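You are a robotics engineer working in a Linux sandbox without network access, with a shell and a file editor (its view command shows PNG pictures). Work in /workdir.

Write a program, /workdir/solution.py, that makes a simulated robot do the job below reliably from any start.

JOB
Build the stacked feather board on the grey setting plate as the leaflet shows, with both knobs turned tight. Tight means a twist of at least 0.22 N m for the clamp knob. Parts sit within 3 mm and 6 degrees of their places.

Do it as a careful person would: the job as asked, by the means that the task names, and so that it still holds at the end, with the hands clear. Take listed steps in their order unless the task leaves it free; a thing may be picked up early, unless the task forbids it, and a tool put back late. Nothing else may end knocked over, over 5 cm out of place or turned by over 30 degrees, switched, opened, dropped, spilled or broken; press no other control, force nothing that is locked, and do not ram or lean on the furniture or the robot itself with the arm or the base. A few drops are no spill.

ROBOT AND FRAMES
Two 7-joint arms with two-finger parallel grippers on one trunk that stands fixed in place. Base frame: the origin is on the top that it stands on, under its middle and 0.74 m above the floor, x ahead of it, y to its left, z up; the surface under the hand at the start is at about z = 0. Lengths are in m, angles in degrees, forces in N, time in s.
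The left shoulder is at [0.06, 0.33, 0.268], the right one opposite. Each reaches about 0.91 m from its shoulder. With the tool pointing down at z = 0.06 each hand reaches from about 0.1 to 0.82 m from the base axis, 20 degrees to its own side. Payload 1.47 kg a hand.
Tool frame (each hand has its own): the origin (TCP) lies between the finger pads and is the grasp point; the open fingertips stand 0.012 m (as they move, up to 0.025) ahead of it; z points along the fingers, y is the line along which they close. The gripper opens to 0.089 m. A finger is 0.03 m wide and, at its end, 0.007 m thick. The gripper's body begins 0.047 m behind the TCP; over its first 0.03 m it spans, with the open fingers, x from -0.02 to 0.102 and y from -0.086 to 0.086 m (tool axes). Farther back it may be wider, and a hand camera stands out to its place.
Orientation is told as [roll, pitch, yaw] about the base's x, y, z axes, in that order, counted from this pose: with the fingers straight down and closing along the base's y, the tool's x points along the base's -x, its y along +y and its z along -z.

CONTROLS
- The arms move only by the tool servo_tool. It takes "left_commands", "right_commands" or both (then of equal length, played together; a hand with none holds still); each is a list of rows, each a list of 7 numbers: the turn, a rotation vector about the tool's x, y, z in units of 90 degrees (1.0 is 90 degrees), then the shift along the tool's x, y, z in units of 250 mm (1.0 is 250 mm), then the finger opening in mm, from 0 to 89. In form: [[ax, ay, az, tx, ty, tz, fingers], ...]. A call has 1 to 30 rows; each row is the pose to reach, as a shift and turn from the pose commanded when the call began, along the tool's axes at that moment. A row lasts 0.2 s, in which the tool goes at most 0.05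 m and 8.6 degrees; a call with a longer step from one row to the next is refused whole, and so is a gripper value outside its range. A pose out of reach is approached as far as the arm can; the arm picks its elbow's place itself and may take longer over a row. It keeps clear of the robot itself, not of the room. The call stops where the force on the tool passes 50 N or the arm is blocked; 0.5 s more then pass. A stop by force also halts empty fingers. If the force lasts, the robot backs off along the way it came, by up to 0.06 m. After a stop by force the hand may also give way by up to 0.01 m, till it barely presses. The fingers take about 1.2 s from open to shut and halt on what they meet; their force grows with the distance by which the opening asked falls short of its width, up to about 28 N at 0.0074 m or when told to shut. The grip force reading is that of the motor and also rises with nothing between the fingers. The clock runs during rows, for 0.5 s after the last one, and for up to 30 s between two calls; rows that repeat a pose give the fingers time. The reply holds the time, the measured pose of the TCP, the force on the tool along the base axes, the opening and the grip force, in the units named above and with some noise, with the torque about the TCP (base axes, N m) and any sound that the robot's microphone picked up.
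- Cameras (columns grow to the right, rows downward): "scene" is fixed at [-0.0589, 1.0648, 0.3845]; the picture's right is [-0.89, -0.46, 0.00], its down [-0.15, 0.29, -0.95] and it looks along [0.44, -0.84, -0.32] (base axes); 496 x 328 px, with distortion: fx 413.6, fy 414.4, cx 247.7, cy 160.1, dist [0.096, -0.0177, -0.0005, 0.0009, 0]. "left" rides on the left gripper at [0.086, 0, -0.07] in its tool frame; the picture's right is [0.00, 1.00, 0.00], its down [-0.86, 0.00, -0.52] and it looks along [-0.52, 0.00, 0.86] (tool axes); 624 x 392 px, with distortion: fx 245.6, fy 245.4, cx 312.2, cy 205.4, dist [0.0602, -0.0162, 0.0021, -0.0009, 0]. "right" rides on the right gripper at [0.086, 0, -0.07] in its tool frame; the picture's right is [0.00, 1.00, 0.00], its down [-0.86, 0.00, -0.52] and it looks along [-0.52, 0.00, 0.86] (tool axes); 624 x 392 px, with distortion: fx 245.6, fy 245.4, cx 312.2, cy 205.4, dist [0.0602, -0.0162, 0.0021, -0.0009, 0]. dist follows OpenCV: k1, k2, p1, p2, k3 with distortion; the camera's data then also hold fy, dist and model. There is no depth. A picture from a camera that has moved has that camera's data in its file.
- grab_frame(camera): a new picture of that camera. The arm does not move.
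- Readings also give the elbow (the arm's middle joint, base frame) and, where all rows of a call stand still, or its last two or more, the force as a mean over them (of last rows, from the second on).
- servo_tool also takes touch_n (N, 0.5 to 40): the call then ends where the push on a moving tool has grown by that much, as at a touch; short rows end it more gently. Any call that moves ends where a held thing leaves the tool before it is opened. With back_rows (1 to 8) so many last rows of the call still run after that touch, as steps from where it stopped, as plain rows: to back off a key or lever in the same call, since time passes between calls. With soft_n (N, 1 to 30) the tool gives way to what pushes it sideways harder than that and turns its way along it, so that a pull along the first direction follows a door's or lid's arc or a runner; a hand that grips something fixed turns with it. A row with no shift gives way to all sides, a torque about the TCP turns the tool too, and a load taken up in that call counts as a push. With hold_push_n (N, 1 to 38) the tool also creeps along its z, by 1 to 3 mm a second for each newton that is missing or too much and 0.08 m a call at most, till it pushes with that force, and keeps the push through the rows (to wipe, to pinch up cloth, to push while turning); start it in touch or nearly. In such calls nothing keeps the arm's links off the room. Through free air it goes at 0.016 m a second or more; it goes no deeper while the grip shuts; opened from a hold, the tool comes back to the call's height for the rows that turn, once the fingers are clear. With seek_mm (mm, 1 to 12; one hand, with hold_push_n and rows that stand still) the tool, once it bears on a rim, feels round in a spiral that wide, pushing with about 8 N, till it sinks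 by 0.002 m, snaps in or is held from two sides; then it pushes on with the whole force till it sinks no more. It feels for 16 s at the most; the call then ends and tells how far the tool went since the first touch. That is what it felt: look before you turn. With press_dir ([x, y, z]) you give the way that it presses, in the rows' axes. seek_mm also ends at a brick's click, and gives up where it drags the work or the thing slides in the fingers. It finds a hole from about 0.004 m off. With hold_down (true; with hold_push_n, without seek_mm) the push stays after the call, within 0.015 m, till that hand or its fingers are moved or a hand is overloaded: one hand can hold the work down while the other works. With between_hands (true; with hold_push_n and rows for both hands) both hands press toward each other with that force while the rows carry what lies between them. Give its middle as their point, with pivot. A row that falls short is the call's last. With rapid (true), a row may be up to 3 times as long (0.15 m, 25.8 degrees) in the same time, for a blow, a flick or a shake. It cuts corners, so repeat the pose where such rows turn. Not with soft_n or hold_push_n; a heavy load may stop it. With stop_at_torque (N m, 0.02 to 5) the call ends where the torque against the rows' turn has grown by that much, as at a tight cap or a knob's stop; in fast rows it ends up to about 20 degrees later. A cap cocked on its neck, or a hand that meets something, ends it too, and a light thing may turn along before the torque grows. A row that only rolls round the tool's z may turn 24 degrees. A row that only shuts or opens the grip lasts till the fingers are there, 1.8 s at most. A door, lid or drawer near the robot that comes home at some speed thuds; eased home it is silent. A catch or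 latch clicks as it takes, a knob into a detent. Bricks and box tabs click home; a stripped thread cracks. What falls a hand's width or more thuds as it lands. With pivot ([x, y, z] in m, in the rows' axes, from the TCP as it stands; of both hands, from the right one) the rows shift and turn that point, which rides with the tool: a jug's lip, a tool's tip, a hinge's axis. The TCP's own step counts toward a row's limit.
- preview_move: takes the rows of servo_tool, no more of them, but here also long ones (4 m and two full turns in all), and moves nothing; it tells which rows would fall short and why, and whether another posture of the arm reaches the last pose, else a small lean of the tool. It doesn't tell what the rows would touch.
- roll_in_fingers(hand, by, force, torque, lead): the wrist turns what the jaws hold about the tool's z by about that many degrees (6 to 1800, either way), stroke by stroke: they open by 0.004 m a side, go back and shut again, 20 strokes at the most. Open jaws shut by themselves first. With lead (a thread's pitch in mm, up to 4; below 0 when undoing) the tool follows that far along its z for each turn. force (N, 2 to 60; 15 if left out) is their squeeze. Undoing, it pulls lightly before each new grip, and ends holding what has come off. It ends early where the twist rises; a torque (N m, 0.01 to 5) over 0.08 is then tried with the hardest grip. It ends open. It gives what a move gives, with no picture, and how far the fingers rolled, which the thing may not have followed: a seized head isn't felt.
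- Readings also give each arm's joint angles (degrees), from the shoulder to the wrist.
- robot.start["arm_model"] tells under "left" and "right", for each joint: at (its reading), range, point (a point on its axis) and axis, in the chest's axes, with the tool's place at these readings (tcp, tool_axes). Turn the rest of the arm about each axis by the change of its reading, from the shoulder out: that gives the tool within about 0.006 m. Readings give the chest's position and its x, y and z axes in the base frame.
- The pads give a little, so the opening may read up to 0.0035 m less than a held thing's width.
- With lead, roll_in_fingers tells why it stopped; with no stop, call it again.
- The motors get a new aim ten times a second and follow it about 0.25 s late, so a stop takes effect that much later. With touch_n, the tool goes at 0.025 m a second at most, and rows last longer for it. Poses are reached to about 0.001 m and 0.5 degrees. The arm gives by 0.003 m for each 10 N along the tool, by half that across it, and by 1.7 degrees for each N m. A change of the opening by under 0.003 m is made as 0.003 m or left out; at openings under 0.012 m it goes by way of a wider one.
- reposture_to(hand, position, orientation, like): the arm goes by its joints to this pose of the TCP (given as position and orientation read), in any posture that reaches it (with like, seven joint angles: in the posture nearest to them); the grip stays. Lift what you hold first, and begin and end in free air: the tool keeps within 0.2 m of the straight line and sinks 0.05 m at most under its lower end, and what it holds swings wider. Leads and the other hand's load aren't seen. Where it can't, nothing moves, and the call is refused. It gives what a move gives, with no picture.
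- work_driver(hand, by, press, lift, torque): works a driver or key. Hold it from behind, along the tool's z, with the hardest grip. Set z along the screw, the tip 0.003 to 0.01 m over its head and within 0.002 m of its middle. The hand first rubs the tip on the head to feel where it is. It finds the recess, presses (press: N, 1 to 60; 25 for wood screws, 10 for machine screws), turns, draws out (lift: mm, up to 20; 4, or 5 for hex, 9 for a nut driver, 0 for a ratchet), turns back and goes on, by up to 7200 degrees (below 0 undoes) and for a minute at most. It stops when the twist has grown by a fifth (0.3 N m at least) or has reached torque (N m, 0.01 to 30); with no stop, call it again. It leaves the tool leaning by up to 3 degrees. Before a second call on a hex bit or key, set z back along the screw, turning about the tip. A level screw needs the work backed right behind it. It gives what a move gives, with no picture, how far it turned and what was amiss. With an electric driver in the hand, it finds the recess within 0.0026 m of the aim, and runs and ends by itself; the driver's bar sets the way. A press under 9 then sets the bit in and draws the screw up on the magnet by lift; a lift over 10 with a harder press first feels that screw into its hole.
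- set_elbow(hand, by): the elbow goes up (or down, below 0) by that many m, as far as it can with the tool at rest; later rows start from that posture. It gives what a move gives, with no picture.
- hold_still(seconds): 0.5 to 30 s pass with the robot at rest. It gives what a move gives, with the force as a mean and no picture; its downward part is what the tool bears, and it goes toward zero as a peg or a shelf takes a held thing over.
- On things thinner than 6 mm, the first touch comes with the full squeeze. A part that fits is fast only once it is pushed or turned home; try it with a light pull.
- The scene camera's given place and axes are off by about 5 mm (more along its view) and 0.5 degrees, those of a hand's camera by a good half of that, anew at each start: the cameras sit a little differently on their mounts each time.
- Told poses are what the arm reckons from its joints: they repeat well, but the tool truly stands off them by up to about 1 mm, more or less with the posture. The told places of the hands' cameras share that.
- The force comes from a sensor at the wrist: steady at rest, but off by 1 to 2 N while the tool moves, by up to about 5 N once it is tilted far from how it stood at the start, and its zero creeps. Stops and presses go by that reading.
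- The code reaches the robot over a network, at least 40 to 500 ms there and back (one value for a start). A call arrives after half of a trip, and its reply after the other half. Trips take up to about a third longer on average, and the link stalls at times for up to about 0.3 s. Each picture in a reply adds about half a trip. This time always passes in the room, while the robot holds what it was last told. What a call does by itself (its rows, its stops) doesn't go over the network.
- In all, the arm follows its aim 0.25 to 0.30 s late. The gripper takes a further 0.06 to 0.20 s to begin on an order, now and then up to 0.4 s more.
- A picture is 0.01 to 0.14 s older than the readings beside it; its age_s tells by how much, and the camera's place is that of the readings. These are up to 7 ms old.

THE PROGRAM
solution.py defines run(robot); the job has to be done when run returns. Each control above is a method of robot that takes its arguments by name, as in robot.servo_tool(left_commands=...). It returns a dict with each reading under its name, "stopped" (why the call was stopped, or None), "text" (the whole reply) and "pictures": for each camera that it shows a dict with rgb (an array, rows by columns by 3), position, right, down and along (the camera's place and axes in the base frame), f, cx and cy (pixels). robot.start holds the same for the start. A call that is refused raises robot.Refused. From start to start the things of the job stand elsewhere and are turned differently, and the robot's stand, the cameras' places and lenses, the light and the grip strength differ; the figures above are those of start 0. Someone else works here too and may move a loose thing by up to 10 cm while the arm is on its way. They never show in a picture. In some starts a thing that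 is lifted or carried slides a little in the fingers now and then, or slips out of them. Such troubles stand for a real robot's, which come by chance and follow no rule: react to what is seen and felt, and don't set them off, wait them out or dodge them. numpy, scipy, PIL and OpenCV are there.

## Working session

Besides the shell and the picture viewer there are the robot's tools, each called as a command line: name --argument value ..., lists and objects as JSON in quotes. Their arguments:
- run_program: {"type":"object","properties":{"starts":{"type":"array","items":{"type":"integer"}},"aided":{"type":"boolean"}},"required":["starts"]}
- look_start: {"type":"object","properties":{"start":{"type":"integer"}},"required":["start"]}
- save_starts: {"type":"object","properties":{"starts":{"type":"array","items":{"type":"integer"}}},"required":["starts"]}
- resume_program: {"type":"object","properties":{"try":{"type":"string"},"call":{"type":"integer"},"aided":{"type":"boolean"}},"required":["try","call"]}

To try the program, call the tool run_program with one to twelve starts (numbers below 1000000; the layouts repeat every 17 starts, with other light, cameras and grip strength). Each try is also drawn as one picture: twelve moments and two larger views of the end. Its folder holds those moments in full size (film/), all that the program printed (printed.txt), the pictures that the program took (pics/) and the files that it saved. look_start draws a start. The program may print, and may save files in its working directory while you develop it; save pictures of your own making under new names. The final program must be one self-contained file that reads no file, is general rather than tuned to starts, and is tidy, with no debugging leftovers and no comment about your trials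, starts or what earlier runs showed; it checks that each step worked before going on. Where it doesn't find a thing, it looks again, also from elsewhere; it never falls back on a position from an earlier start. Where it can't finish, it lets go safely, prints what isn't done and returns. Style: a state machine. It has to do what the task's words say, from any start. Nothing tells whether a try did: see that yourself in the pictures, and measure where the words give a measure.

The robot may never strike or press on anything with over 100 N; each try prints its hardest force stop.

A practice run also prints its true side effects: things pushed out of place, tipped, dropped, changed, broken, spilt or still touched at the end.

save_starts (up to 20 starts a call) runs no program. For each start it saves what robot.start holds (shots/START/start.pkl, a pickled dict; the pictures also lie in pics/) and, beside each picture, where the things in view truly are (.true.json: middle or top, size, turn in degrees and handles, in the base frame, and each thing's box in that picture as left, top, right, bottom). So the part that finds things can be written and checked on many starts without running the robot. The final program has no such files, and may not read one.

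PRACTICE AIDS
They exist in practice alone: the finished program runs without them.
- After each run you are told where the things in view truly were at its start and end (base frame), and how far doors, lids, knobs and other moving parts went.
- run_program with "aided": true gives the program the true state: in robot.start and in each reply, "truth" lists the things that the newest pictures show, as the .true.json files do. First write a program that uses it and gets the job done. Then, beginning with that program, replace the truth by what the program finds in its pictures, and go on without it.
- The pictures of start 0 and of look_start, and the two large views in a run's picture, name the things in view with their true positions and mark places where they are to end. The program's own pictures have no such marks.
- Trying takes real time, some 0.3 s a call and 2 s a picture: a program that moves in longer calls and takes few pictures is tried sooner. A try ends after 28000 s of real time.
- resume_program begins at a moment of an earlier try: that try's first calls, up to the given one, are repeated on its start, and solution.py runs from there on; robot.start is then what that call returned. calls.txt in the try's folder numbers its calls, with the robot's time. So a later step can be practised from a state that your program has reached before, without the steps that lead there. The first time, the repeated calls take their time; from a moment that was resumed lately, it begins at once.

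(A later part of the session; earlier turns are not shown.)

```bash
cd /workdir; ls; wc -l src/*; diff -r /tmp/src_044 src | head -200
```

```text
build.py
dev
fl
lg
pics
runs
shots
solution.py
src
start0
v
   126 src/a_geometry.py
    71 src/b_parts.py
   370 src/c_vision.py
   247 src/d_arm.py
   240 src/e_bench.py
   231 src/f_plan.py
   820 src/g_job.py
  2105 total
diff -r /tmp/src_044/e_bench.py src/e_bench.py
25a26,30
> def post(x, y, radius):
>     """One of the robot's upright posts as an eight-sided prism, given in mm."""
>     return [block(x, y, 150, 2 * radius, 0.83 * radius, 300, yaw) for yaw in (0, 45, 90, 135)]
> 
> 
61,62c66,69
<     def __init__(self, views, plate, feet):
<         self.plate, self.feet = Part(PLATE, plate), feet
---
>     def __init__(self, views, plate, chains):
>         self.plate = Part(PLATE, plate)
>         self.feet = [TRUNK] + [box for chain in chains for box in chain.column()]
>         self.posts = post(0, 0, 30) + [box for chain in chains for box in post(*chain.base / MM, 46)]
207c214
<         """The view less the known things that could be taken for a part of this shape."""
---
>         """The view less the robot's posts and the known things that could be taken for a part of this shape."""
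209c216
<         pixels = view.showing(Solids(self.fixtures[1:] + self.feet)) & (shape not in (FEATHER, BODY))
---
>         pixels = view.showing(Solids(self.posts if shape in (FEATHER, BODY) else self.fixtures[1:] + self.feet))
218c225,229
<         `likely` are places where it is looked for in any case."""
---
>         `likely` are places where it is looked for in any case. What stands taller than the part may hide it."""
>         @functools.lru_cache(None)
>         def onto(level):
>             return [self.masked(view, Part(shape, flat(0, 0, level + 0.006))) for view in views]
> 
223,224c234,235
<             for vote, cell in colour_patches(views, shape, grid(middle - span, middle + span,
<                                                                 level + 0.7 * shape.height, 2.5 * shape.grain)):
---
>             cells = grid(middle - span, middle + span, level + 0.7 * shape.height, 2.5 * shape.grain)
>             for vote, cell in colour_patches(onto(level), shape, cells):
227c238
<         finds = [lying_pose(views, shape, np.array(spot)) for _, spot in sorted(patches)[:-6:-1]]
---
>         finds = [lying_pose(onto(spot[2]), shape, np.array(spot)) for _, spot in sorted(patches)[:-6:-1]]
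diff -r /tmp/src_044/f_plan.py src/f_plan.py
201a202,210
>     def retreat(self, T, balls):
>         """A pose high in the middle of the arm's reach to which the hand has a straight way from T, or None."""
>         out = T[:2, 3] - self.chain.base
>         back = flat(*self.chain.base + 0.36 * out / norm(out), 0.35, yaw_of(T @ DOWN)) @ DOWN
>         change, least = inv(T) @ back, min(0.02, self.hand_gap(T, balls)) - 0.004
>         clear = all(self.hand_gap(T @ pose(share * change[:3, 3], share * turn_of(change)), balls) > least
>                     for share in np.linspace(0, 1, 15))
>         return back if clear and norm(change[:3, 3]) > 0.03 else None
> 
diff -r /tmp/src_044/g_job.py src/g_job.py
149c149,151
<         """Takes an arm by its joints to a posture, after parking the other one."""
---
>         """Takes an arm by its joints to a posture, after parking the other one.
> 
>         Where no route is clear, the hand first backs up and away in a straight line."""
158c160,167
<         for detours in range(3):
---
>         for backing, detours in itertools.product((False, True), range(3)):
>             if backing and not detours:
>                 back = planner.retreat(arm.aim, balls)
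>                 if back is None or not arm.can_glide(back):
>                     break
>                 print("   retreat", arm.hand, arm.aim[:3, 3], back[:3, 3])  #dbg
>                 self.parked.discard(arm)
>                 arm.glide(back)
197c206
<         """Views of a place from three sides, as far as an arm gets there."""
---
>         """Views of a place from three sides, as far as an arm gets there: from close by, from higher or from afar."""
202,203c211,214
<                 view = (self.look_at(place, arm, [side, side + 35, side - 35], height, back)
<                         or self.look_at(place, arm, [side, side + 35, side - 35], height + 0.07, back - 0.04))
---
>                 yaws = [side, side + 35, side - 35]
>                 view = (self.look_at(place, arm, yaws, height, back)
>                         or self.look_at(place, arm, yaws, height + 0.07, back - 0.04)
>                         or self.look_at(place, arm, yaws + [side + 65, side - 65], height + 0.03, 0.14))
394,395c405
<         feet = [TRUNK] + [box for arm in self.arms for box in arm.chain.column()]
<         self.bench = Bench([view for _, view in self.views], self.plate, feet)
---
>         self.bench = Bench([view for _, view in self.views], self.plate, [arm.chain for arm in self.arms])
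```

```bash
cd /workdir; cat src/g_job.py | sed -n 1,430p
```

```text
# ------------------------------------------------------------------ the job

Step = collections.namedtuple("Step", "shape tier x")
STEPS = [Step(BAR, 0, 0),
         Step(BODY, 0, 0), *[Step(FEATHER, 0, x) for x in POCKET_X], *[Step(SPACER, 0, x) for x in STUD_X],
         Step(BODY, 1, 0), *[Step(FEATHER, 1, x) for x in POCKET_X], *[Step(KNOB, 1, x) for x in STUD_X]]
TIER_Z, BAR_PLAY = (9 * MM, 56 * MM), 0.6 * MM
STROKE, PITCH, TIGHT = 216, 1.25 * MM, 0.34  # a knob's turn per grip (degrees), its thread, its final twist (N m)
MOST_FAULTS, MOST_CHOICES, MOST_TOLL = 50, 200, 3.3

# How a part goes in: the heights over its seat (m) at which it enters and at which it is let go, the
# push (N) that tells of a miss, and the offsets (mm) at which it is tried.
Fitting = collections.namedtuple("Fitting", "mouth let_go force offsets")
FITTINGS = {
    BAR: Fitting(0.009, 0.0065, 2, [(0, y) for y in (0, 0, 0.5, -0.5, 1, -1)]),
    BODY: Fitting(None, 0.0005, 6, [(x, 0) for x in (0, 0.9, -0.9, 1.8, -1.8)]),
    FEATHER: Fitting(0.016, 0.0005, 2.5, [(0, 0), (0, 0), (0.7, 0), (-0.7, 0), (0, 0.7), (0, -0.7)]),
    SPACER: Fitting(None, 0.0005, 6, [(0, 0)] * 3),
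    KNOB: Fitting(None, 0.014, 6, [(0, 0), (1, 0), (-1, 0), (0, 1), (0, -1)]),
}

# Which arm takes which part in which hold, and where to; step is None when it is only put elsewhere.
Plan = collections.namedtuple("Plan", "arm part hold pick place target step")


class Job:
    """The state machine. Each state is a method that returns the next one; a Fault leads to `recover`."""

    def __init__(self, robot):
        self.robot = robot
        self.arms = [Arm(robot, "left"), Arm(robot, "right")]
        self.crew, self.parked = [], set()  # the arms that work at the plate, and those that are out of the way
        self.views, self.plate, self.bench = [], None, None
        self.placed, self.slack = {}, set()  # the part of each step that is built in, and the knobs not yet tight
        self.handy = set()  # loose parts that can stay where they are till their turn
        self.plan, self.attempt = None, 0
        self.in_hand = self.seen_seat = None  # the held part's pose in the tool's frame, and its seat as last seen
        self.sightings, self.sighted = [], None  # where missing parts seemed to lie, and the one to examine
        self.setbacks, self.tries, self.faults = [], collections.Counter(), 0

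    def run(self, state):
        while state:
            debug_state(self, state)  #dbg
            try:
                state = state()
            except (Fault, self.robot.Refused) as fault:
                print(f"{state.__name__}: {fault}")
                self.faults += 1
                if self.plan:
                    self.blame(fault)
                state = self.recover if self.bench and self.faults < MOST_FAULTS else self.give_up

    def blame(self, fault):
        """Notes the poses of the tool that had a part in a fault, so that later plans shun them."""
        arm, _, _, pick, place = self.plan[:5]
        if not isinstance(fault, OutOfReach):
            self.setbacks.append((arm, pick.goal, 1))
        elif self.in_hand is None:
            self.setbacks.append((arm, pick.goal, 3))
        else:
            self.setbacks += [(arm, pick.goal, 1.5), (arm, place.goal, 1.5)]

    # ---- where things belong

    @property
    def steps_left(self):
        return [step for step in STEPS if step not in self.placed or step in self.slack]

    @property
    def step(self):
        return next(iter(self.steps_left), None)

    def seat(self, step):
        """The pose in which a step's part belongs, from the measured poses of the parts under it."""
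        def under(other):
            return self.placed[other].pose if other in self.placed else self.seat(other)

        if step.shape is BAR:
            return self.plate @ GROOVE
        if step.shape is FEATHER:
            return under(Step(BODY, step.tier, 0)) @ flat(step.x * MM, -49.15 * MM, 3 * MM)
        on_body = 0 if step.shape is BODY else BODY.height
        return under(STEPS[0]) @ flat(step.x * MM, 0, TIER_Z[step.tier] + on_body)

    def mouth(self, step):
        """How high over its seat a step's part enters: the rim of its pocket, or the tips of the studs."""
        return FITTINGS[step.shape].mouth or GROOVE[2, 3] + STUD_TOP - self.seat(step)[2, 3]

    def finished_boxes(self):
        return [box for step in STEPS for box in Part(step.shape, self.seat(step)).boxes()]

    def askew(self):
        """Whether the top body has to be squared up before the next part goes on."""
        step = Step(BODY, self.step.tier, 0)
        if step not in self.placed or self.tries["squaring", step] >= 4 or Step(KNOB, 1, STUD_X[0]) in self.placed:
            return False
        slots = apply(inv(self.seat(step)) @ self.placed[step].pose, lift([(x, 0) for x in STUD_X], 0))
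        return np.abs(slots[:, 1]).max() > (0.003 if self.step.shape is FEATHER else 0.0012)

    def in_seat(self, step, T):
        """Whether a part at T sits where it belongs; a body may lie anywhere along its slots."""
        off = inv(self.seat(step)) @ T
        play = np.array({BAR: (4.5, 3.5, 2.5), BODY: (3.5, 8, 2.5)}.get(step.shape, (2.5, 2.5, 2.5))) * MM
        turn = wrap(yaw_of(off), step.shape.period) if step.shape.period > 90 else 0
        return all(np.abs(off[:3, 3]) < play) and abs(turn) < 6 and off[2, 2] > 0.995

    def build_in(self, step, part):
        if step not in self.placed:
            self.bench.loose.remove(part)
            self.bench.built.append(part)
            self.placed[step], part.fallen = part, False

    def lose(self, part, where):
        self.bench.lose(part, where[:2, 3])
        self.placed = {step: other for step, other in self.placed.items() if other is not part}

    def holding(self):
        return abs(self.plan.arm.gap - self.plan.hold.width) < 4

    def check_grip(self):
        if not self.holding():
            raise Fault(f"the {self.plan.part.shape.name} is not between the fingers")

    def regrip(self):
        """Has a part that hangs askew put down and taken anew, unless that has not helped."""
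        self.tries["grip", self.plan.step] += 1
        if self.tries["grip", self.plan.step] <= 3:
            raise Fault(f"the {self.plan.part.shape.name} has slid in the fingers")

    # ---- getting about

    def planner(self, arm, but=None, others_parked=True, more=()):
        if self.bench:
            boxes = self.bench.boxes(but)
        else:
            boxes = [block(0, 0, 0, 3000, 3000, 200), block(980, 0, 0, 1000, 3000, 480)]
        for other in self.arms:
            if other is not arm:
                boxes = boxes + other.chain.column(65) + [TRUNK]
                if not others_parked:
                    T, links = other.chain.balls(other.joints)
                    boxes += [(pose(ball[:3]), np.zeros(3), ball[3])
                              for ball in [*links, *carried(T, hand_balls(89))] if ball[3] > 0.012]
        return Planner(arm.chain, boxes + list(more))

    def travel(self, arm, joints, goal, make_room=True):
        """Takes an arm by its joints to a posture, after parking the other one.

        Where no route is clear, the hand first backs up and away in a straight line."""
        for other in self.arms:
            if make_room and other is not arm and other not in self.parked:
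                self.park(other)
        balls, held = hand_balls(round(arm.opening)), None
        if self.in_hand is not None and arm is self.plan.arm:
            held = self.plan.part
            balls = np.vstack([balls, load_balls(held.shape, self.in_hand)])
        planner = self.planner(arm, held, others_parked=False)
        for backing, detours in itertools.product((False, True), range(3)):
            if backing and not detours:
                back = planner.retreat(arm.aim, balls)
                if back is None or not arm.can_glide(back):
                    break
                print("   retreat", arm.hand, arm.aim[:3, 3], back[:3, 3])  #dbg
                self.parked.discard(arm)
                arm.glide(back)
            if stops := planner.route(arm.joints, joints, balls, detours):
                self.parked.discard(arm)
                with contextlib.suppress(self.robot.Refused):
                    for stop in stops[:-1]:
                        arm.reposture(stop, arm.chain.forward(stop)[0])
                    return arm.reposture(joints, goal)
                print("   refused", arm.hand, arm.joints.round(), [stop.round() for stop in stops])  #dbg
        raise OutOfReach(f"the {arm.hand} arm has no clear route")

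    def park(self, arm):
        bearing = np.copysign(52, arm.chain.base[1])
        goal = flat(*arm.chain.base, 0.3, bearing) @ flat(0.42, 0, 0, 180) @ DOWN
        self.travel(arm, arm.chain.posture(goal, 0), goal, make_room=False)
        self.parked.add(arm)

    def look_from(self, arm, x, y, z, yaw):
        """A view from this place, or None where the arm cannot get there."""
        goal = flat(x, y, z, yaw) @ DOWN
        planner = self.planner(arm)
        joints = planner.stance(goal)[0] if planner.hand_gap(goal, hand_balls(89)) > 0.01 else None
        if joints is None:
            return None
        try:
            self.travel(arm, joints, goal)
        except OutOfReach:
            return None
        if arm.opening < 89:
            arm.set_fingers(89)
        return arm.look()

    def look_at(self, place, arm, yaws=None, height=0.13, back=0.02):
        """A view of a place from the first of these sides that the arm can get to, or None."""
        for yaw in yaws or yaw_of(arm.aim @ DOWN) + np.array([0, 40, -40, 90, -90, 180]):
            if view := self.look_from(arm, *(flat(*place, height, yaw) @ flat(-back, 0))[:3, 3], yaw):
                return view
        return None

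    def look_round(self, place, height, back):
        """Views of a place from three sides, as far as an arm gets there: from close by, from higher or from afar."""
        views = []
        for arm in sorted(self.crew, key=lambda arm: norm(arm.chain.base - place) + 0.2 * (arm in self.parked)):
            out = place - arm.chain.base
            for side in np.degrees(np.arctan2(out[1], out[0])) + np.array([60, 180, 300]):
                yaws = [side, side + 35, side - 35]
                view = (self.look_at(place, arm, yaws, height, back)
                        or self.look_at(place, arm, yaws, height + 0.07, back - 0.04)
                        or self.look_at(place, arm, yaws + [side + 65, side - 65], height + 0.03, 0.14))
                views += [view] if view else []
            if len(views) > 1:
                break
        return views

    # ---- making plans

    def toll(self, arm, goal):
        """How much has gone wrong for an arm at or near a pose of its tool."""
        return sum(weight * np.exp(-(norm(T[:3, 3] - goal[:3, 3]) / 0.03) ** 2)
                   * (0.2 + np.exp(-(norm(turn_of(inv(T) @ goal)) / 12) ** 2))
                   for other, T, weight in self.setbacks if other is arm)

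    def reach(self, planner, arm, goal, opening, least=0.003):
        return planner.reach(goal, opening, least) if self.toll(arm, goal) < MOST_TOLL else None

    def placings(self, arm, step):
        """For each hold with which the arm can fit the step's part: hold, reach and target."""
        planner, seat, found = self.planner(arm), self.seat(step), []
        wrist = -arm.chain.wrist_sense * STROKE / 2 if step.shape is KNOB else 0
        known = {}
        for hold in FITTING_HOLDS[step.shape]:
            options = []
            for turn in range(0, 360, 36 if step.shape is KNOB else step.shape.period or 30):
                target = seat @ flat(0, 0, 0, turn)
                goal = raised(target, FITTINGS[step.shape].let_go) @ hold.frame
                key = (goal.round(5) + 0.0).tobytes()
                if key not in known:
                    known[key] = self.reach(planner, arm, goal, hold.width + 6, 0.0015)
                if known[key]:
                    cost = abs(known[key].joints[6] - wrist) / 90 + self.toll(arm, goal)
                    options.append((cost, turn, known[key], target))
            if options:
                found.append((hold, *min(options)[2:]))
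        return found

    def fitting_plan(self, step, parts, placings, strained):
        """The best way to take one of the parts straight to its seat, or None."""
        plans = []
        for part, arm in itertools.product(parts, placings):
            planner = self.planner(arm, part)
            for hold, place, target in placings[arm]:
                pick = not part.fallen and self.reach(planner, arm, part.pose @ hold.frame, hold.opening)
                if pick and pick.strained <= strained:
                    cost = (hold.cost + self.toll(arm, pick.goal) + self.toll(arm, place.goal) + (arm in self.parked)
                            + max(0, 1 - pick.gap / 0.01) + 1.5 * place.strained
                            + abs(pick.joints[6] - place.joints[6]) / 500)
                    plans.append((cost, Plan(arm, part, hold, pick, place, target, step)))
        return min(plans, key=lambda pair: pair[0])[1] if plans else None

    def picks(self, part, holds, strained, more=()):
        """The ways to lift a part from where it lies, the handiest first: cost, arm, hold and reach."""
        planners = {arm: self.planner(arm, part, more=more) for arm in self.crew}
        ways = [(hold.cost + self.toll(arm, part.pose @ hold.frame), arm, hold) for arm in self.crew for hold in holds]
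        for cost, arm, hold in sorted(ways, key=lambda way: way[0]):
            pick = self.reach(planners[arm], arm, part.pose @ hold.frame, hold.opening)
            if pick and pick.strained <= strained:
                yield cost + 3 * max(0, 1 - pick.gap / 0.012), arm, hold, pick

    def effort(self, part, more=()):
        """The cost of the handiest way to lift an upright part."""
        picks = itertools.islice(self.picks(part, SHIFTING_HOLDS[part.shape], True, more), 6)
        return min((cost + 2 * pick.strained for cost, _, _, pick in picks), default=np.inf)

    def shifting_plan(self, part, holds, strained, takers, lying=np.eye(4)):
        """A way to lay the part where one of the takers, pairs of arm and hold, gets it with ease; or None."""
        def easy(arm, goal, opening, least):
            reach = self.reach(planners[arm], arm, goal, opening, least)
            return reach if reach and not reach.strained else None

        picks = sorted(itertools.islice(self.picks(part, holds, strained), 8), key=lambda way: way[0])
        planners = {arm: self.planner(arm, part, more=self.finished_boxes()) for arm in self.crew}
        room, skin = planners[self.crew[0]].room_and_foot, SKINS[part.shape][:, :4] * (1, 1, 1, 0)
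        for spot, yaw in itertools.product(self.bench.free_spots(part)[:120:3] if picks else (), range(0, 360, 30)):
            target = flat(*spot, yaw)
            if room.gap(carried(target @ lying, skin)) > 0.015 and any(
                    easy(arm, target @ lying @ hold.frame, hold.opening, 0.004 if part.fallen else 0.01)
                    for arm, hold in takers):
                for _, arm, hold, pick in picks:
                    if place := easy(arm, target @ hold.landing, hold.opening, 0.003):
                        return Plan(arm, part, hold, pick, place, target @ lying, None)
        return None

    def aside_plan(self, part, strained):
        """A way to put an upright part where it is easy to get at, or None."""
        takers = [(self.crew[0], FITTING_HOLDS[part.shape][0])]
        return self.shifting_plan(part, SHIFTING_HOLDS[part.shape], strained, takers)

    def righting_plan(self, part, strained):
        """A way to turn a fallen part nearer to upright, or else to lay it where that can be done; or None."""
        for lying, holds in fallen_holds(part):
            if upright(part.shape, lying):
                lying, onward, then = np.eye(4), None, FITTING_HOLDS[part.shape][:2]
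            else:
                onward, then = next(fallen_holds(Part(part.shape, lying)), (lying, []))
            takers = [(arm, hold) for hold in sorted(then, key=lambda hold: hold.cost)[:2] for arm in self.crew]
            if not np.array_equal(onward, lying) and (plan := self.shifting_plan(part, holds, strained, takers, lying)):
                return plan
        return None

    def pinching_plan(self, part):
        """A way to get a part that no proper hold reaches out onto the open table, or None."""
        lying = flat(*-part.middle[:2], -part.floor) @ part.pose
        holds = pinches(part, lying)
        takers = [(arm, hold) for hold in sorted(holds, key=lambda hold: hold.cost)[:1] for arm in self.crew]
        return self.shifting_plan(part, holds, True, takers, lying)

    def clearing_plan(self):
        """A way to right a fallen part, or to shift one that the board would make hard to get at; or None."""
        for part, strained in itertools.product(self.bench.loose, (False, True)):
            if part in self.handy or self.tries["clearing", part] >= 3:
                continue
            if not part.fallen and (part.shape is BAR or self.effort(part, self.finished_boxes())
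                                    < np.clip(self.effort(part) + 1, 3, 10)):
                self.handy.add(part)
                continue
            plan = (self.righting_plan if part.fallen else self.aside_plan)(part, strained)
            if strained and not plan:
                plan = self.pinching_plan(part)
            self.tries["clearing", part] += bool(plan or strained)
            if plan:
                return plan
        return None

    def freeing_plan(self, parts):
        """A way to shift a neighbour that keeps the fingers from these parts, or None."""
        skin = np.vstack([apply(part.pose, SKINS[part.shape][:, :3]) for part in parts])
        for other in self.bench.loose:
            near = Solids(other.boxes()).gap(np.column_stack([skin, np.zeros(len(skin))])) < 0.03
            if near and not (other.fallen or other in parts or self.tries["freeing", other]):
                self.tries["freeing", other] += 1
                if plan := self.aside_plan(other, False) or self.aside_plan(other, True):
                    return plan
        return None

    def go_down_on(self, step, T, holds, wrist):
        """Brings open fingers down around a part that is built in, as if it lay at T."""
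        part, options = self.placed[step], []
        for arm, hold in itertools.product(self.crew, holds):
            if reach := self.reach(self.planner(arm, part), arm, T @ hold.frame, hold.opening):
                cost = (hold.cost + self.toll(arm, reach.goal) + (arm in self.parked) + 2 * reach.strained
                        + abs(reach.joints[6] - arm.chain.wrist_sense * wrist) / 90)
                options.append((cost, Plan(arm, part, hold, reach, reach, T, step)))
        if not options:
            raise Fault(f"the {part.shape.name} on the board cannot be reached")
        self.plan = min(options, key=lambda pair: pair[0])[1]
        arm, _, hold, reach = self.plan[:4]
        self.travel(arm, reach.joints, reach.hover)
        arm.set_fingers(hold.opening)
        arm.glide(raised(reach.goal, 0.025))
        if arm.feel(reach.goal, 3):
            raise Fault(f"the fingers met something beside the {part.shape.name}")

    # ---- states: getting to know the bench

    def seek_plate(self):
        left, right = self.arms
        for arm, y, yaw in ((left, 0.17, 0), (left, 0.5, 0), (left, 0.3, 90), (right, -0.2, -20), (left, 0.62, 90)):
            view = self.look_from(arm, 0.3, y, 0.26, yaw)
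            self.plate = best_of(detect(view, PLATE, ahead_of(view), 0.3), 0) if view else None
            if self.plate is not None:
                self.views.append((arm, view))
                return self.survey
        raise Fault("the setting plate is not in sight")

    def survey(self):
        """Each arm that reaches the plate looks over its side of the bench and checks its camera on the plate."""
        x, y = self.plate[:2, 3]
        crew = [arm for arm in self.arms if norm(arm.chain.base - (x, y)) < 0.7]
        stations = [(y + dy, np.copysign(90, dy)) for dy in (0.3, 0.13, 0.01, -0.1, -0.27, -0.44)]
        for arm in crew:
            views = [self.look_from(arm, 0.34, station, 0.26, yaw) for station, yaw in stations
                     if arm is min(crew, key=lambda other: abs(other.chain.base[1] - station))]
            self.views += [(arm, view) for view in views if view]
            views = [self.look_from(arm, x + dx, y + dy, z, yaw) for dx, dy, z, yaw in (
                (0, -0.05, 0.2, -90), (0.03, 0, 0.15, 180), (0, 0.04, 0.17, 90), (0.03, -0.02, 0.2, 20),
                (0.02, -0.16, 0.18, 90))]
            views = [view for view in views if view] + [view for owner, view in self.views
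                                                        if owner is arm and apart(view.camera, self.plate) < 0.3]
            if len(views) < 3:
                continue
            mount, plate, match = calibrate(views, self.plate)
            pickle.dump([dict(rgb=v.rgb.astype(np.uint8), f=v.focal[0], fy=v.focal[1], cx=v.centre[0], cy=v.centre[1], dist=v.dist, tool=v.tool, mount=v.mount.copy()) for v in views], open(f"cal_{arm.hand}.pkl", "wb"))  #dbg
            print("calibrated", arm.hand, len(views), mount[:3, 3] / MM, plate[:2, 3] / MM, "%.2f %.2f" % (yaw_of(plate), match))  #dbg
            if match > 0.7:
                arm.mount[:], self.plate = mount, plate
                self.crew.append(arm)
        pickle.dump([dict(rgb=v.rgb.astype(np.uint8), f=v.focal[0], fy=v.focal[1], cx=v.centre[0], cy=v.centre[1], dist=v.dist, tool=v.tool, mount=v.mount.copy()) for _, v in self.views], open("survey.pkl", "wb"))  #dbg
        if not self.crew:
            raise Fault("the setting plate cannot be measured")
        self.bench = Bench([view for _, view in self.views], self.plate, [arm.chain for arm in self.arms])
        print(dict(collections.Counter(part.shape.name for part in self.bench.loose)))  #dbg
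        return self.choose

    def search(self):
        """Has the whole bench looked over for the next step's part."""
        self.tries["search", self.step] += 1
        if self.tries["search", self.step] > 2:
            print(f"No {self.step.shape.name} is to be found.")
            return self.give_up
        self.sightings = []
        self.bench.hints += [(self.step.shape, place) for place in self.bench.patches()]
        return self.choose

    def hunt(self):
        """Looks round a place where a missing part may have got to.

        What was sighted before in vain counts less; something doubtful off to the side gets a look of its own."""
        shape, place = self.bench.hints.pop()
        views = self.look_round(place, 0.2, 0)
        for view in views:
            if self.bench.lacks(shape):
                self.bench.update(view, place, 0.18)
            debug_save(self, view, "hunt", shape=shape.name, place=place)  #dbg
        finds = self.bench.find_fallen(views, shape, place, 0.18, self.seat(self.step))
        T = best_of([(T, match - 0.15 * sum(apart(T, other) < 0.015 for other in self.sightings))
```

```bash
cd /workdir; cat src/g_job.py | sed -n 430,820p
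```

```text
        T = best_of([(T, match - 0.15 * sum(apart(T, other) < 0.015 for other in self.sightings))
                     for T, match in finds], 0.35)
        if T is None:
            T = best_of([(T, match) for T, match in finds if apart(T, flat(*place)) > 0.08], 0.15)
            if T is not None and self.tries["second look", self.step] < 4:
                self.tries["second look", self.step] += 1
                self.bench.hints.append((shape, T[:2, 3]))
            return self.choose
        self.bench.hints.append((shape, place))
        self.sightings.append(T)
        self.sighted = Part(shape, T, fallen=True)
        return self.examine

    def examine(self):
        """Sees from close by whether a fallen part is there and how it lies; it may after all be in its seat."""
        part, step = self.sighted, self.step
        middle = part.middle
        self.bench.loose.append(part)
        views = self.look_round(middle[:2], middle[2] + 0.12, 0.07)
        self.bench.loose.remove(part)
        T = best_of(self.bench.find_fallen(views, part.shape, middle[:2], 0.06, self.seat(step),
                                           [(*middle[:2], part.floor)]), 0.2)
        if T is None:
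            print("   not confirmed", middle)  #dbg
            return self.choose
        part.pose = T
        [debug_save(self, view, "examine", shape=part.shape.name, held=part.pose) for view in views]  #dbg
        print("   lies", apply(part.pose, SKINS[part.shape][:, :3]).mean(0) / MM, -part.pose[2, :3], [(t["centre"], t["tilt"]) for t in self.robot.truth or [] if norm(np.array(t["centre"]) - middle) < 0.03])  #dbg
        self.bench.loose.append(part)
        if step.shape is part.shape is not KNOB and self.in_seat(step, part.pose):
            self.build_in(step, part)
            part.pose = self.seat(step)
        return self.choose

    # ---- states: fetching a part

    def choose(self):
        """Picks the part, the arm and the hold for the next step, or for a part that has to be shifted first."""
        step, self.plan = self.step, None
        self.bench.hints = [(shape, place) for shape, place in self.bench.hints if self.bench.lacks(shape)]
        self.tries["choice"] += 1
        if step is None:
            return self.finish
        if self.tries["choice"] > MOST_CHOICES:
            return self.give_up
        if self.bench.hints:
            return self.hunt
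        if step in self.slack:
            return self.regain_knob
        self.plan = self.clearing_plan()
        if self.plan:
            return self.approach
        if self.askew():
            return self.square_up
        parts = [part for part in self.bench.loose if part.shape is step.shape]
        if not parts:
            return self.search
        placings = {arm: self.placings(arm, step) for arm in self.crew}
        fitters = [(arm, hold) for arm in self.crew for hold, _, _ in placings[arm]]
        for strained in (False, True) if fitters else ():
            self.plan = self.plan or self.fitting_plan(step, parts, placings, strained)
            for part in [part for part in parts if not part.fallen]:
                self.plan = self.plan or self.shifting_plan(part, SHIFTING_HOLDS[part.shape], strained, fitters)
        self.plan = self.plan or self.freeing_plan(parts)
        for part in parts if fitters else ():
            self.plan = self.plan or self.pinching_plan(part)
        if not self.plan:
            for part in parts if fitters else ():
                self.lose(part, part.pose)
            self.setbacks = [(arm, T, weight / 2) for arm, T, weight in self.setbacks]
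            self.faults += 6
            raise Fault(f"no {step.shape.name} can be brought to its seat")
        return self.approach

    def approach(self):
        """Looks at the part from above; it or its neighbours may have been moved since they were last seen."""
        arm, part, hold, pick, place = self.plan[:5]
        print("  ", self.plan.step and self.plan.step[1:], "fallen" * part.fallen, part.shape.name, (part.pose[:2, 3] / MM).round(), arm.hand, pick.joints.round(), "gap", round(pick.gap / MM), "lean", round(tilt_of(pick.goal)), round(tilt_of(place.goal)), "strained" * int(pick.strained), "place strained" * int(place.strained))  #dbg
        view = self.look_at(part.pose[:2, 3], arm) if tilt_of(pick.goal) > 30 and not part.fallen else None
        self.travel(arm, pick.joints, pick.hover)
        if not arm.can_reach(place.hover):
            self.setbacks.append((arm, place.goal, 3))
            self.plan = None
            raise Fault(f"the {arm.hand} arm could not bring the {part.shape.name} to its place")
        arm.set_fingers(hold.opening)
        view = view or arm.look()
        debug_save(self, view, "approach", held=part.pose, shape=part.shape.name)  #dbg
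        shown = self.bench.update(view, part.pose[:2, 3])
        if part in self.bench.loose and not (part.fallen or part in shown):
            arm.glide(raised(pick.goal, 0.07))
            shown = self.bench.update(arm.look(), part.pose[:2, 3])
        if part not in (self.bench.loose if part.fallen else shown):
            self.lose(part, part.pose)
            raise Fault(f"the {part.shape.name} is not where it was")
        pick = self.planner(arm, part).reach(part.pose @ hold.frame, hold.opening, 0.001)
        if not pick:
            raise Fault(f"there is no room to take the {part.shape.name} this way")
        self.plan = self.plan._replace(pick=pick)
        return self.take

    def take(self):
        """Goes down, makes sure from close by that the part is still there, grips and lifts it."""
        arm, part, hold, pick = self.plan[:4]
        if not arm.can_glide(pick.goal):
            raise OutOfReach(f"the {part.shape.name} is out of reach this way")
        self.tries["taking", part] += 1
        arm.glide(pick.hover)
        arm.glide(raised(pick.goal, 0.03))
        if not part.fallen:
            view = arm.look()
            close = self.bench.refit(view, part, (2, 2, 0, 0, 0, 2 if part.shape.period else 0))
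            d = inv(part.pose) @ close.pose; print("   close", d[:2, 3] / MM, "%.1f" % yaw_of(d), "%.2f %.2f" % close[1:])  #dbg
            debug_save(self, view, "close", held=close.pose, shape=part.shape.name)  #dbg
            if close.seen > 0.3 and (close.match < 0.35 or apart(close.pose, part.pose) > 0.003):
                raise Fault(f"the {part.shape.name} has been moved")
        if arm.feel(pick.goal, 4):
            raise Fault(f"the fingers met something beside the {part.shape.name}")
        arm.set_fingers(0)
        print("   gap %.1f" % arm.gap, hold.width, hold.exact, (arm.pose[:3, 3] - pick.goal[:3, 3]) / MM)  #dbg
        if not hold.exact:
            hold.width = round(np.clip(arm.gap, 7, hold.width + 2))
        self.check_grip()
        self.tries["taking", part] = 0
        self.in_hand = inv(raised(pick.goal, arm.pose[2, 3] - pick.goal[2, 3])) @ part.pose
        arm.rise(pick.hover[2, 3])
        return self.carry

    def carry(self):
        arm, place = self.plan.arm, self.plan.place
        self.check_grip()
        self.travel(arm, place.joints, place.hover)
        self.check_grip()
        self.attempt = 0
        return self.line_up if self.plan.step else self.set_down

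    def set_down(self):
        """Puts the held part on the table and sees whether it stands there."""
        arm, part, hold, _, place, target, _ = self.plan
        arm.glide(raised(place.goal, 0.03))
        arm.feel(place.goal, 3)
        print("   set down", (arm.pose[:3, 3] - place.goal[:3, 3]) / MM, bool(arm.stopped), "gap %.1f" % arm.gap)  #dbg
        debug_look(self, arm, "landing") if part.fallen else 0  #dbg
        arm.set_fingers(hold.opening)
        part.pose, self.in_hand = target, None
        arm.rise(place.hover[2, 3])
        if not upright(part.shape, target):
            self.lose(part, target)
            return self.choose
        part.pose, part.fallen = flat(*target[:2, 3], 0, yaw_of(target)), False
        view = self.look_at(target[:2, 3], arm) or arm.look()
        debug_save(self, view, "down", held=part.pose, shape=part.shape.name)  #dbg
        if part not in self.bench.update(view, target[:2, 3]):
            self.lose(part, target)
            if self.bench.lacks(part.shape):
                raise Fault(f"the {part.shape.name} does not stand where it was put")
        return self.choose

    # ---- states: fitting a part

    def line_up(self):
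        """Holds the part over its seat and measures both in one picture."""
        arm, part, _, _, _, target, step = self.plan
        if self.attempt == len(FITTINGS[part.shape].offsets):
            raise Fault(f"the {part.shape.name} does not go in")
        over = raised(target, self.mouth(step) + 0.012) @ inv(self.in_hand)
        if self.attempt:
            arm.glide(over)
        elif arm.feel(over, 4):
            raise Fault(f"the {part.shape.name} met something above its seat")
        self.check_grip()
        view = arm.look()
        part.pose = view.tool @ self.in_hand
        if step.shape is FEATHER:
            base = self.placed[Step(BODY, step.tier, 0)]
            found = self.bench.refit(view, base, (2, 2, 1.5, 0, 0, 1))
        else:
            base, found = self.bench.plate, self.bench.refit_plate(view)
        d = inv(base.pose) @ found.pose; print("   base", d[:3, 3] / MM, "%.1f" % yaw_of(d), "%.2f %.2f" % found[1:], end="")  #dbg
        guess, seen = raised(part.pose, found.pose[2, 3] - base.pose[2, 3]), self.bench.masked(view, part)
        held = fit([(seen, edges) for edges in silhouette(view, part.shape, guess)], guess,
                   (3, 1, 0, 0, 0, 0), (12, 8, 5, 3, 2.5), inv(self.in_hand))
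        shift = self.in_hand[:3, :3] @ (inv(guess) @ held.pose)[:3, 3]
        print("   held", shift[:2] / MM, "%.2f %.2f" % held[1:])  #dbg
        debug_save(self, view, "lineup", held=held.pose, base=found.pose)  #dbg
        if held.match < 0.3 or not -0.003 < shift[0] < 0.0017:
            self.regrip()
        self.seen_seat = found.pose @ inv(base.pose) @ target @ inv(guess) @ part.pose
        self.in_hand = self.in_hand @ inv(guess) @ held.pose
        return self.enter

    def enter(self):
        """Tries the part's leading end in the mouth of its seat, with a light touch; the bar goes in end first."""
        arm, part, hold, _, _, _, step = self.plan
        fitting = FITTINGS[part.shape]
        side = np.sign(hold.frame[0, 3]) * (part.shape is BAR)
        lead = np.array([0.095 * side, 0.0065 * (part.shape is FEATHER), 0])
        dip = pose(lead * 0.98, (0, 2 * side, 0)) @ inv(pose(lead)) if side else np.eye(4)
        mouth = self.seen_seat @ flat(*np.array(fitting.offsets[self.attempt]) * MM, self.mouth(step))
        goal, point = mouth @ dip @ inv(self.in_hand), apply(self.in_hand, lead)
        before = arm.force
        touched = (arm.settle(raised(goal, 0.0018), point, 0.25 * MM)
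                   or arm.feel(raised(arm.aim, -0.006), fitting.force, 0.0013)
                   or arm.force[2] - before[2] > 0.3 * fitting.force)
        print("   enter", fitting.offsets[self.attempt], arm.miss(goal, point) / MM, arm.force - before, touched)  #dbg
        if touched and arm.miss(goal, point)[2] > 0.0016:
            self.regrip()
        if part.shape is BAR and not touched:
            arm.glide(arm.aim @ self.in_hand @ flat(side * 0.0023, 0) @ inv(self.in_hand), 0.001)
            touched = arm.feel(mouth @ flat(side * 0.0003, 0, -0.0022) @ inv(self.in_hand), 5, 0.001)
            print("   level", touched, arm.force - before)  #dbg
        if part.shape is SPACER and touched:
            arm.servo([arm.aim] * 2, hold_push_n=6, seek_mm=4)
            print(arm.text[-300:])  #dbg
            touched = arm.pose[2, 3] > goal[2, 3] - 0.003
        self.attempt += 1
        return self.line_up if touched else self.start_thread if part.shape is KNOB else self.lower

    def lower(self):
        """Lowers the part to its seat and lets go; one that binds on the way is drawn out for another try."""
        arm, part, hold, _, place, _, step = self.plan
        fitting = FITTINGS[part.shape]
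        goal = raised(self.seen_seat, fitting.let_go) @ inv(self.in_hand)
        touched = arm.feel(raised(arm.aim, goal[2, 3] - arm.pose[2, 3]), fitting.force + 2)
        print("   lowered", (arm.pose[:3, 3] - goal[:3, 3]) / MM, arm.force, bool(arm.stopped)) if arm.stopped else 0  #dbg
        self.check_grip()
        short = arm.pose[2, 3] - goal[2, 3]
        if touched and short > 0.0015:
            arm.rise(goal[2, 3] + self.mouth(step) + 0.012)
            if short < 0.005:
                self.regrip()
            return self.line_up
        arm.set_fingers(hold.width + 6)
        self.in_hand = None
        self.build_in(step, part)
        arm.glide(raised(arm.aim, 0.02), 0.01)
        arm.rise(place.hover[2, 3])
        return self.check

    def square_up(self):
        """Shuts the jaws on the back rail of the top body, which draws it to the middle of its slots."""
        step = Step(BODY, self.step.tier, 0)
        self.tries["squaring", step] += 1
        self.go_down_on(step, self.seat(step), [hold for hold in FITTING_HOLDS[BODY] if hold.frame[1, 3] > 0], 0)
        arm, _, hold, reach = self.plan[:4]
        arm.settle(reach.goal, np.zeros(3), 0.3 * MM)
        arm.set_fingers(0)
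        print("   squared", arm.hand, arm.gap, arm.force)  #dbg
        arm.set_fingers(hold.width + 8)
        arm.rise(reach.hover[2, 3])
        return self.check

    def check(self):
        """Sees whether the part lies in its seat, and where the body under it has got to."""
        arm, part, _, _, _, _, step = self.plan
        view = arm.look()
        view.tool = self.plate @ inv(self.bench.refit_plate(view).pose) @ view.tool
        for other in dict.fromkeys([Step(BODY, step.tier, 0), step] if step.shape is not BAR else [step]):
            if other == step:
                part.pose = self.seat(step)
            found = self.bench.refit(view, self.placed[other], (2, 2, 0, 0, 0, 2 if other.shape.period > 90 else 0))
            d = inv(self.seat(other)) @ found.pose; print("   check", other.shape.name, d[:2, 3] / MM, "%.1f" % yaw_of(d), "%.2f %.2f" % found[1:], end="")  #dbg
            self.placed[other].pose = found.pose
        print()  #dbg
        debug_save(self, view, "check", held=part.pose, shape=part.shape.name)  #dbg
        seated = found.match > (0.2 if part.shape is KNOB else 0.4) and self.in_seat(step, found.pose)
        if found.seen > 0.25 and not seated:
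            if part.shape is KNOB:
                self.slack.add(step)
            elif self.tries["squaring", step] == 0:
                self.lose(part, part.pose)
            raise Fault(f"the {part.shape.name} is not in its seat")
        if part.shape is BAR:
            part.pose = self.seat(step) @ flat(*np.clip((inv(self.seat(step)) @ part.pose)[:2, 3], -BAR_PLAY, BAR_PLAY))
        return self.choose

    # ---- states: turning a knob

    def start_thread(self):
        """Sets the knob on the thread and turns it on a little."""
        arm, part, hold, _, _, _, step = self.plan
        if not arm.feel(raised(arm.aim, -0.008), 3, 0.002):
            raise Fault("the knob does not meet its thread")
        print("   knob z %.1f" % ((arm.pose @ self.in_hand)[2, 3] / MM), arm.joints)  #dbg
        arm.twist((arm.pose @ self.in_hand)[:2, 3], STROKE / 2, 8, PITCH)
        self.check_grip()
        part.pose, self.in_hand = arm.pose @ self.in_hand, None
        self.build_in(step, part)
        self.slack.add(step)
        arm.set_fingers(hold.opening)
        return self.find_axis

    def regain_knob(self):
        self.go_down_on(self.step, self.placed[self.step].pose, FITTING_HOLDS[KNOB], 0)
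        return self.find_axis

    def find_axis(self):
        """Sees the knob's brass ring from two sides and centres the open hand on it."""
        arm, part = self.plan[:2]
        views = [arm.look()]
        arm.roll(-STROKE / 2)
        views.append(arm.look())
        found = fit([(view, KNOB_RING) for view in views], part.pose, (2, 2, 2, 0, 0, 0), (9, 7, 5, 3, 2))
        print("   axis", (found.pose[:3, 3] - part.pose[:3, 3]) / MM, found.pose[:3, 3] / MM, "%.2f" % found.match)  #dbg
        debug_save(self, views[0], "axis", held=found.pose)  #dbg
        if found.match < 0.3:
            raise Fault("the knob is not seen on its stud")
        part.pose = found.pose
        arm.settle(pose(found.pose[:3, 3] - apply(arm.aim, inv(self.plan.hold.frame)[:3, 3])) @ arm.aim,
                   np.zeros(3), 0.25 * MM)
        self.attempt = 0
        return self.screw

    def screw(self):
        """One stroke on the knob, which ends early where the twist grows. From there it is turned
        in small steps till the twist, averaged as the jaws chatter on the lobes, is high enough."""
        arm, part, hold = self.plan[:3]
        self.attempt += 1
        if self.attempt > 16:
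            raise Fault("the knob does not get tight")
        idle, start = arm.moment[2], arm.aim
        arm.set_fingers(0)
        self.check_grip()
        force = arm.force  #dbg
        arm.twist(arm.aim[:2, 3], STROKE, 8, PITCH, stop_at_torque=0.12)
        print("   stroke", arm.force - force, "%.2f" % arm.moment[2], round(arm.joints[6]), bool(arm.stopped)) if arm.stopped or self.attempt == 2 else 0  #dbg
        twists = []
        for _ in range(12 if arm.stopped else 0):
            arm.twist(arm.aim[:2, 3], 4, 1.5, 0)
            twists.append(arm.moment[2] - idle)
            print("   %.2f" % twists[-1], end="")  #dbg
            if len(twists) >= 4 and np.mean(twists[-4:]) > TIGHT:
                self.slack.remove(self.plan.step)
                break
        part.pose = arm.aim @ inv(hold.frame)
        arm.set_fingers(hold.opening)
        if self.plan.step in self.slack:
            arm.roll(-36 * round((yaw_of(start) - yaw_of(arm.aim) + 18) % 360 / 36 - 0.5))
            return self.screw
        print("  z %.1f" % (part.pose[2, 3] / MM))  #dbg
        arm.rise(self.plan.place.hover[2, 3])
        return self.check

    # ---- states: when something has gone wrong, and the end

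    def recover(self):
        """Brings the hand up and looks. A part that it still holds is put back where it came from;
        one that could not be taken twice is examined, as it may not be standing upright."""
        if not self.plan:
            return self.choose
        arm, part, hold, pick = self.plan[:4]
        debug_look(self, arm, "recover")  #dbg
        if self.in_hand is not None and not self.holding():
            self.lose(part, arm.pose)
            self.in_hand = None
        elif self.in_hand is None and part.fallen:
            self.lose(part, part.pose)
        if self.in_hand is None and arm.opening < hold.width:
            arm.set_fingers(min(max(arm.gap + 10, hold.opening), 89))
        arm.rise(HOVER)
        if self.in_hand is None:
            self.bench.update(arm.look(), arm.pose[:2, 3], 0.16)
            self.plan = None
            if self.tries["taking", part] > 1 and part in self.bench.loose:
                self.lose(part, part.pose)
                self.sighted = Part(part.shape, part.pose, fallen=True)
                return self.examine
            return self.choose
        self.plan = self.plan._replace(place=pick, target=pick.goal @ inv(hold.frame), step=None)
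        return self.carry

    def give_up(self):
        """Sets down what is still held, draws the hand clear and says what is left to do."""
        with contextlib.suppress(Fault, self.robot.Refused):
            if self.plan:
                arm = self.plan.arm
                if self.in_hand is not None and self.holding():
                    arm.feel(raised(arm.aim, -(arm.pose @ self.in_hand)[2, 3]), 3)
                arm.set_fingers(min(arm.gap + 12, 89))
                arm.rise(HOVER)
        print("Not done:", ", ".join(step.shape.name for step in self.steps_left))

    def finish(self):
        for arm in self.crew:
            if arm not in self.parked:
                self.park(arm)
        print("The feather board is built.")


def run(robot):
    job = Job(robot)
    job.run(job.seek_plate)
```

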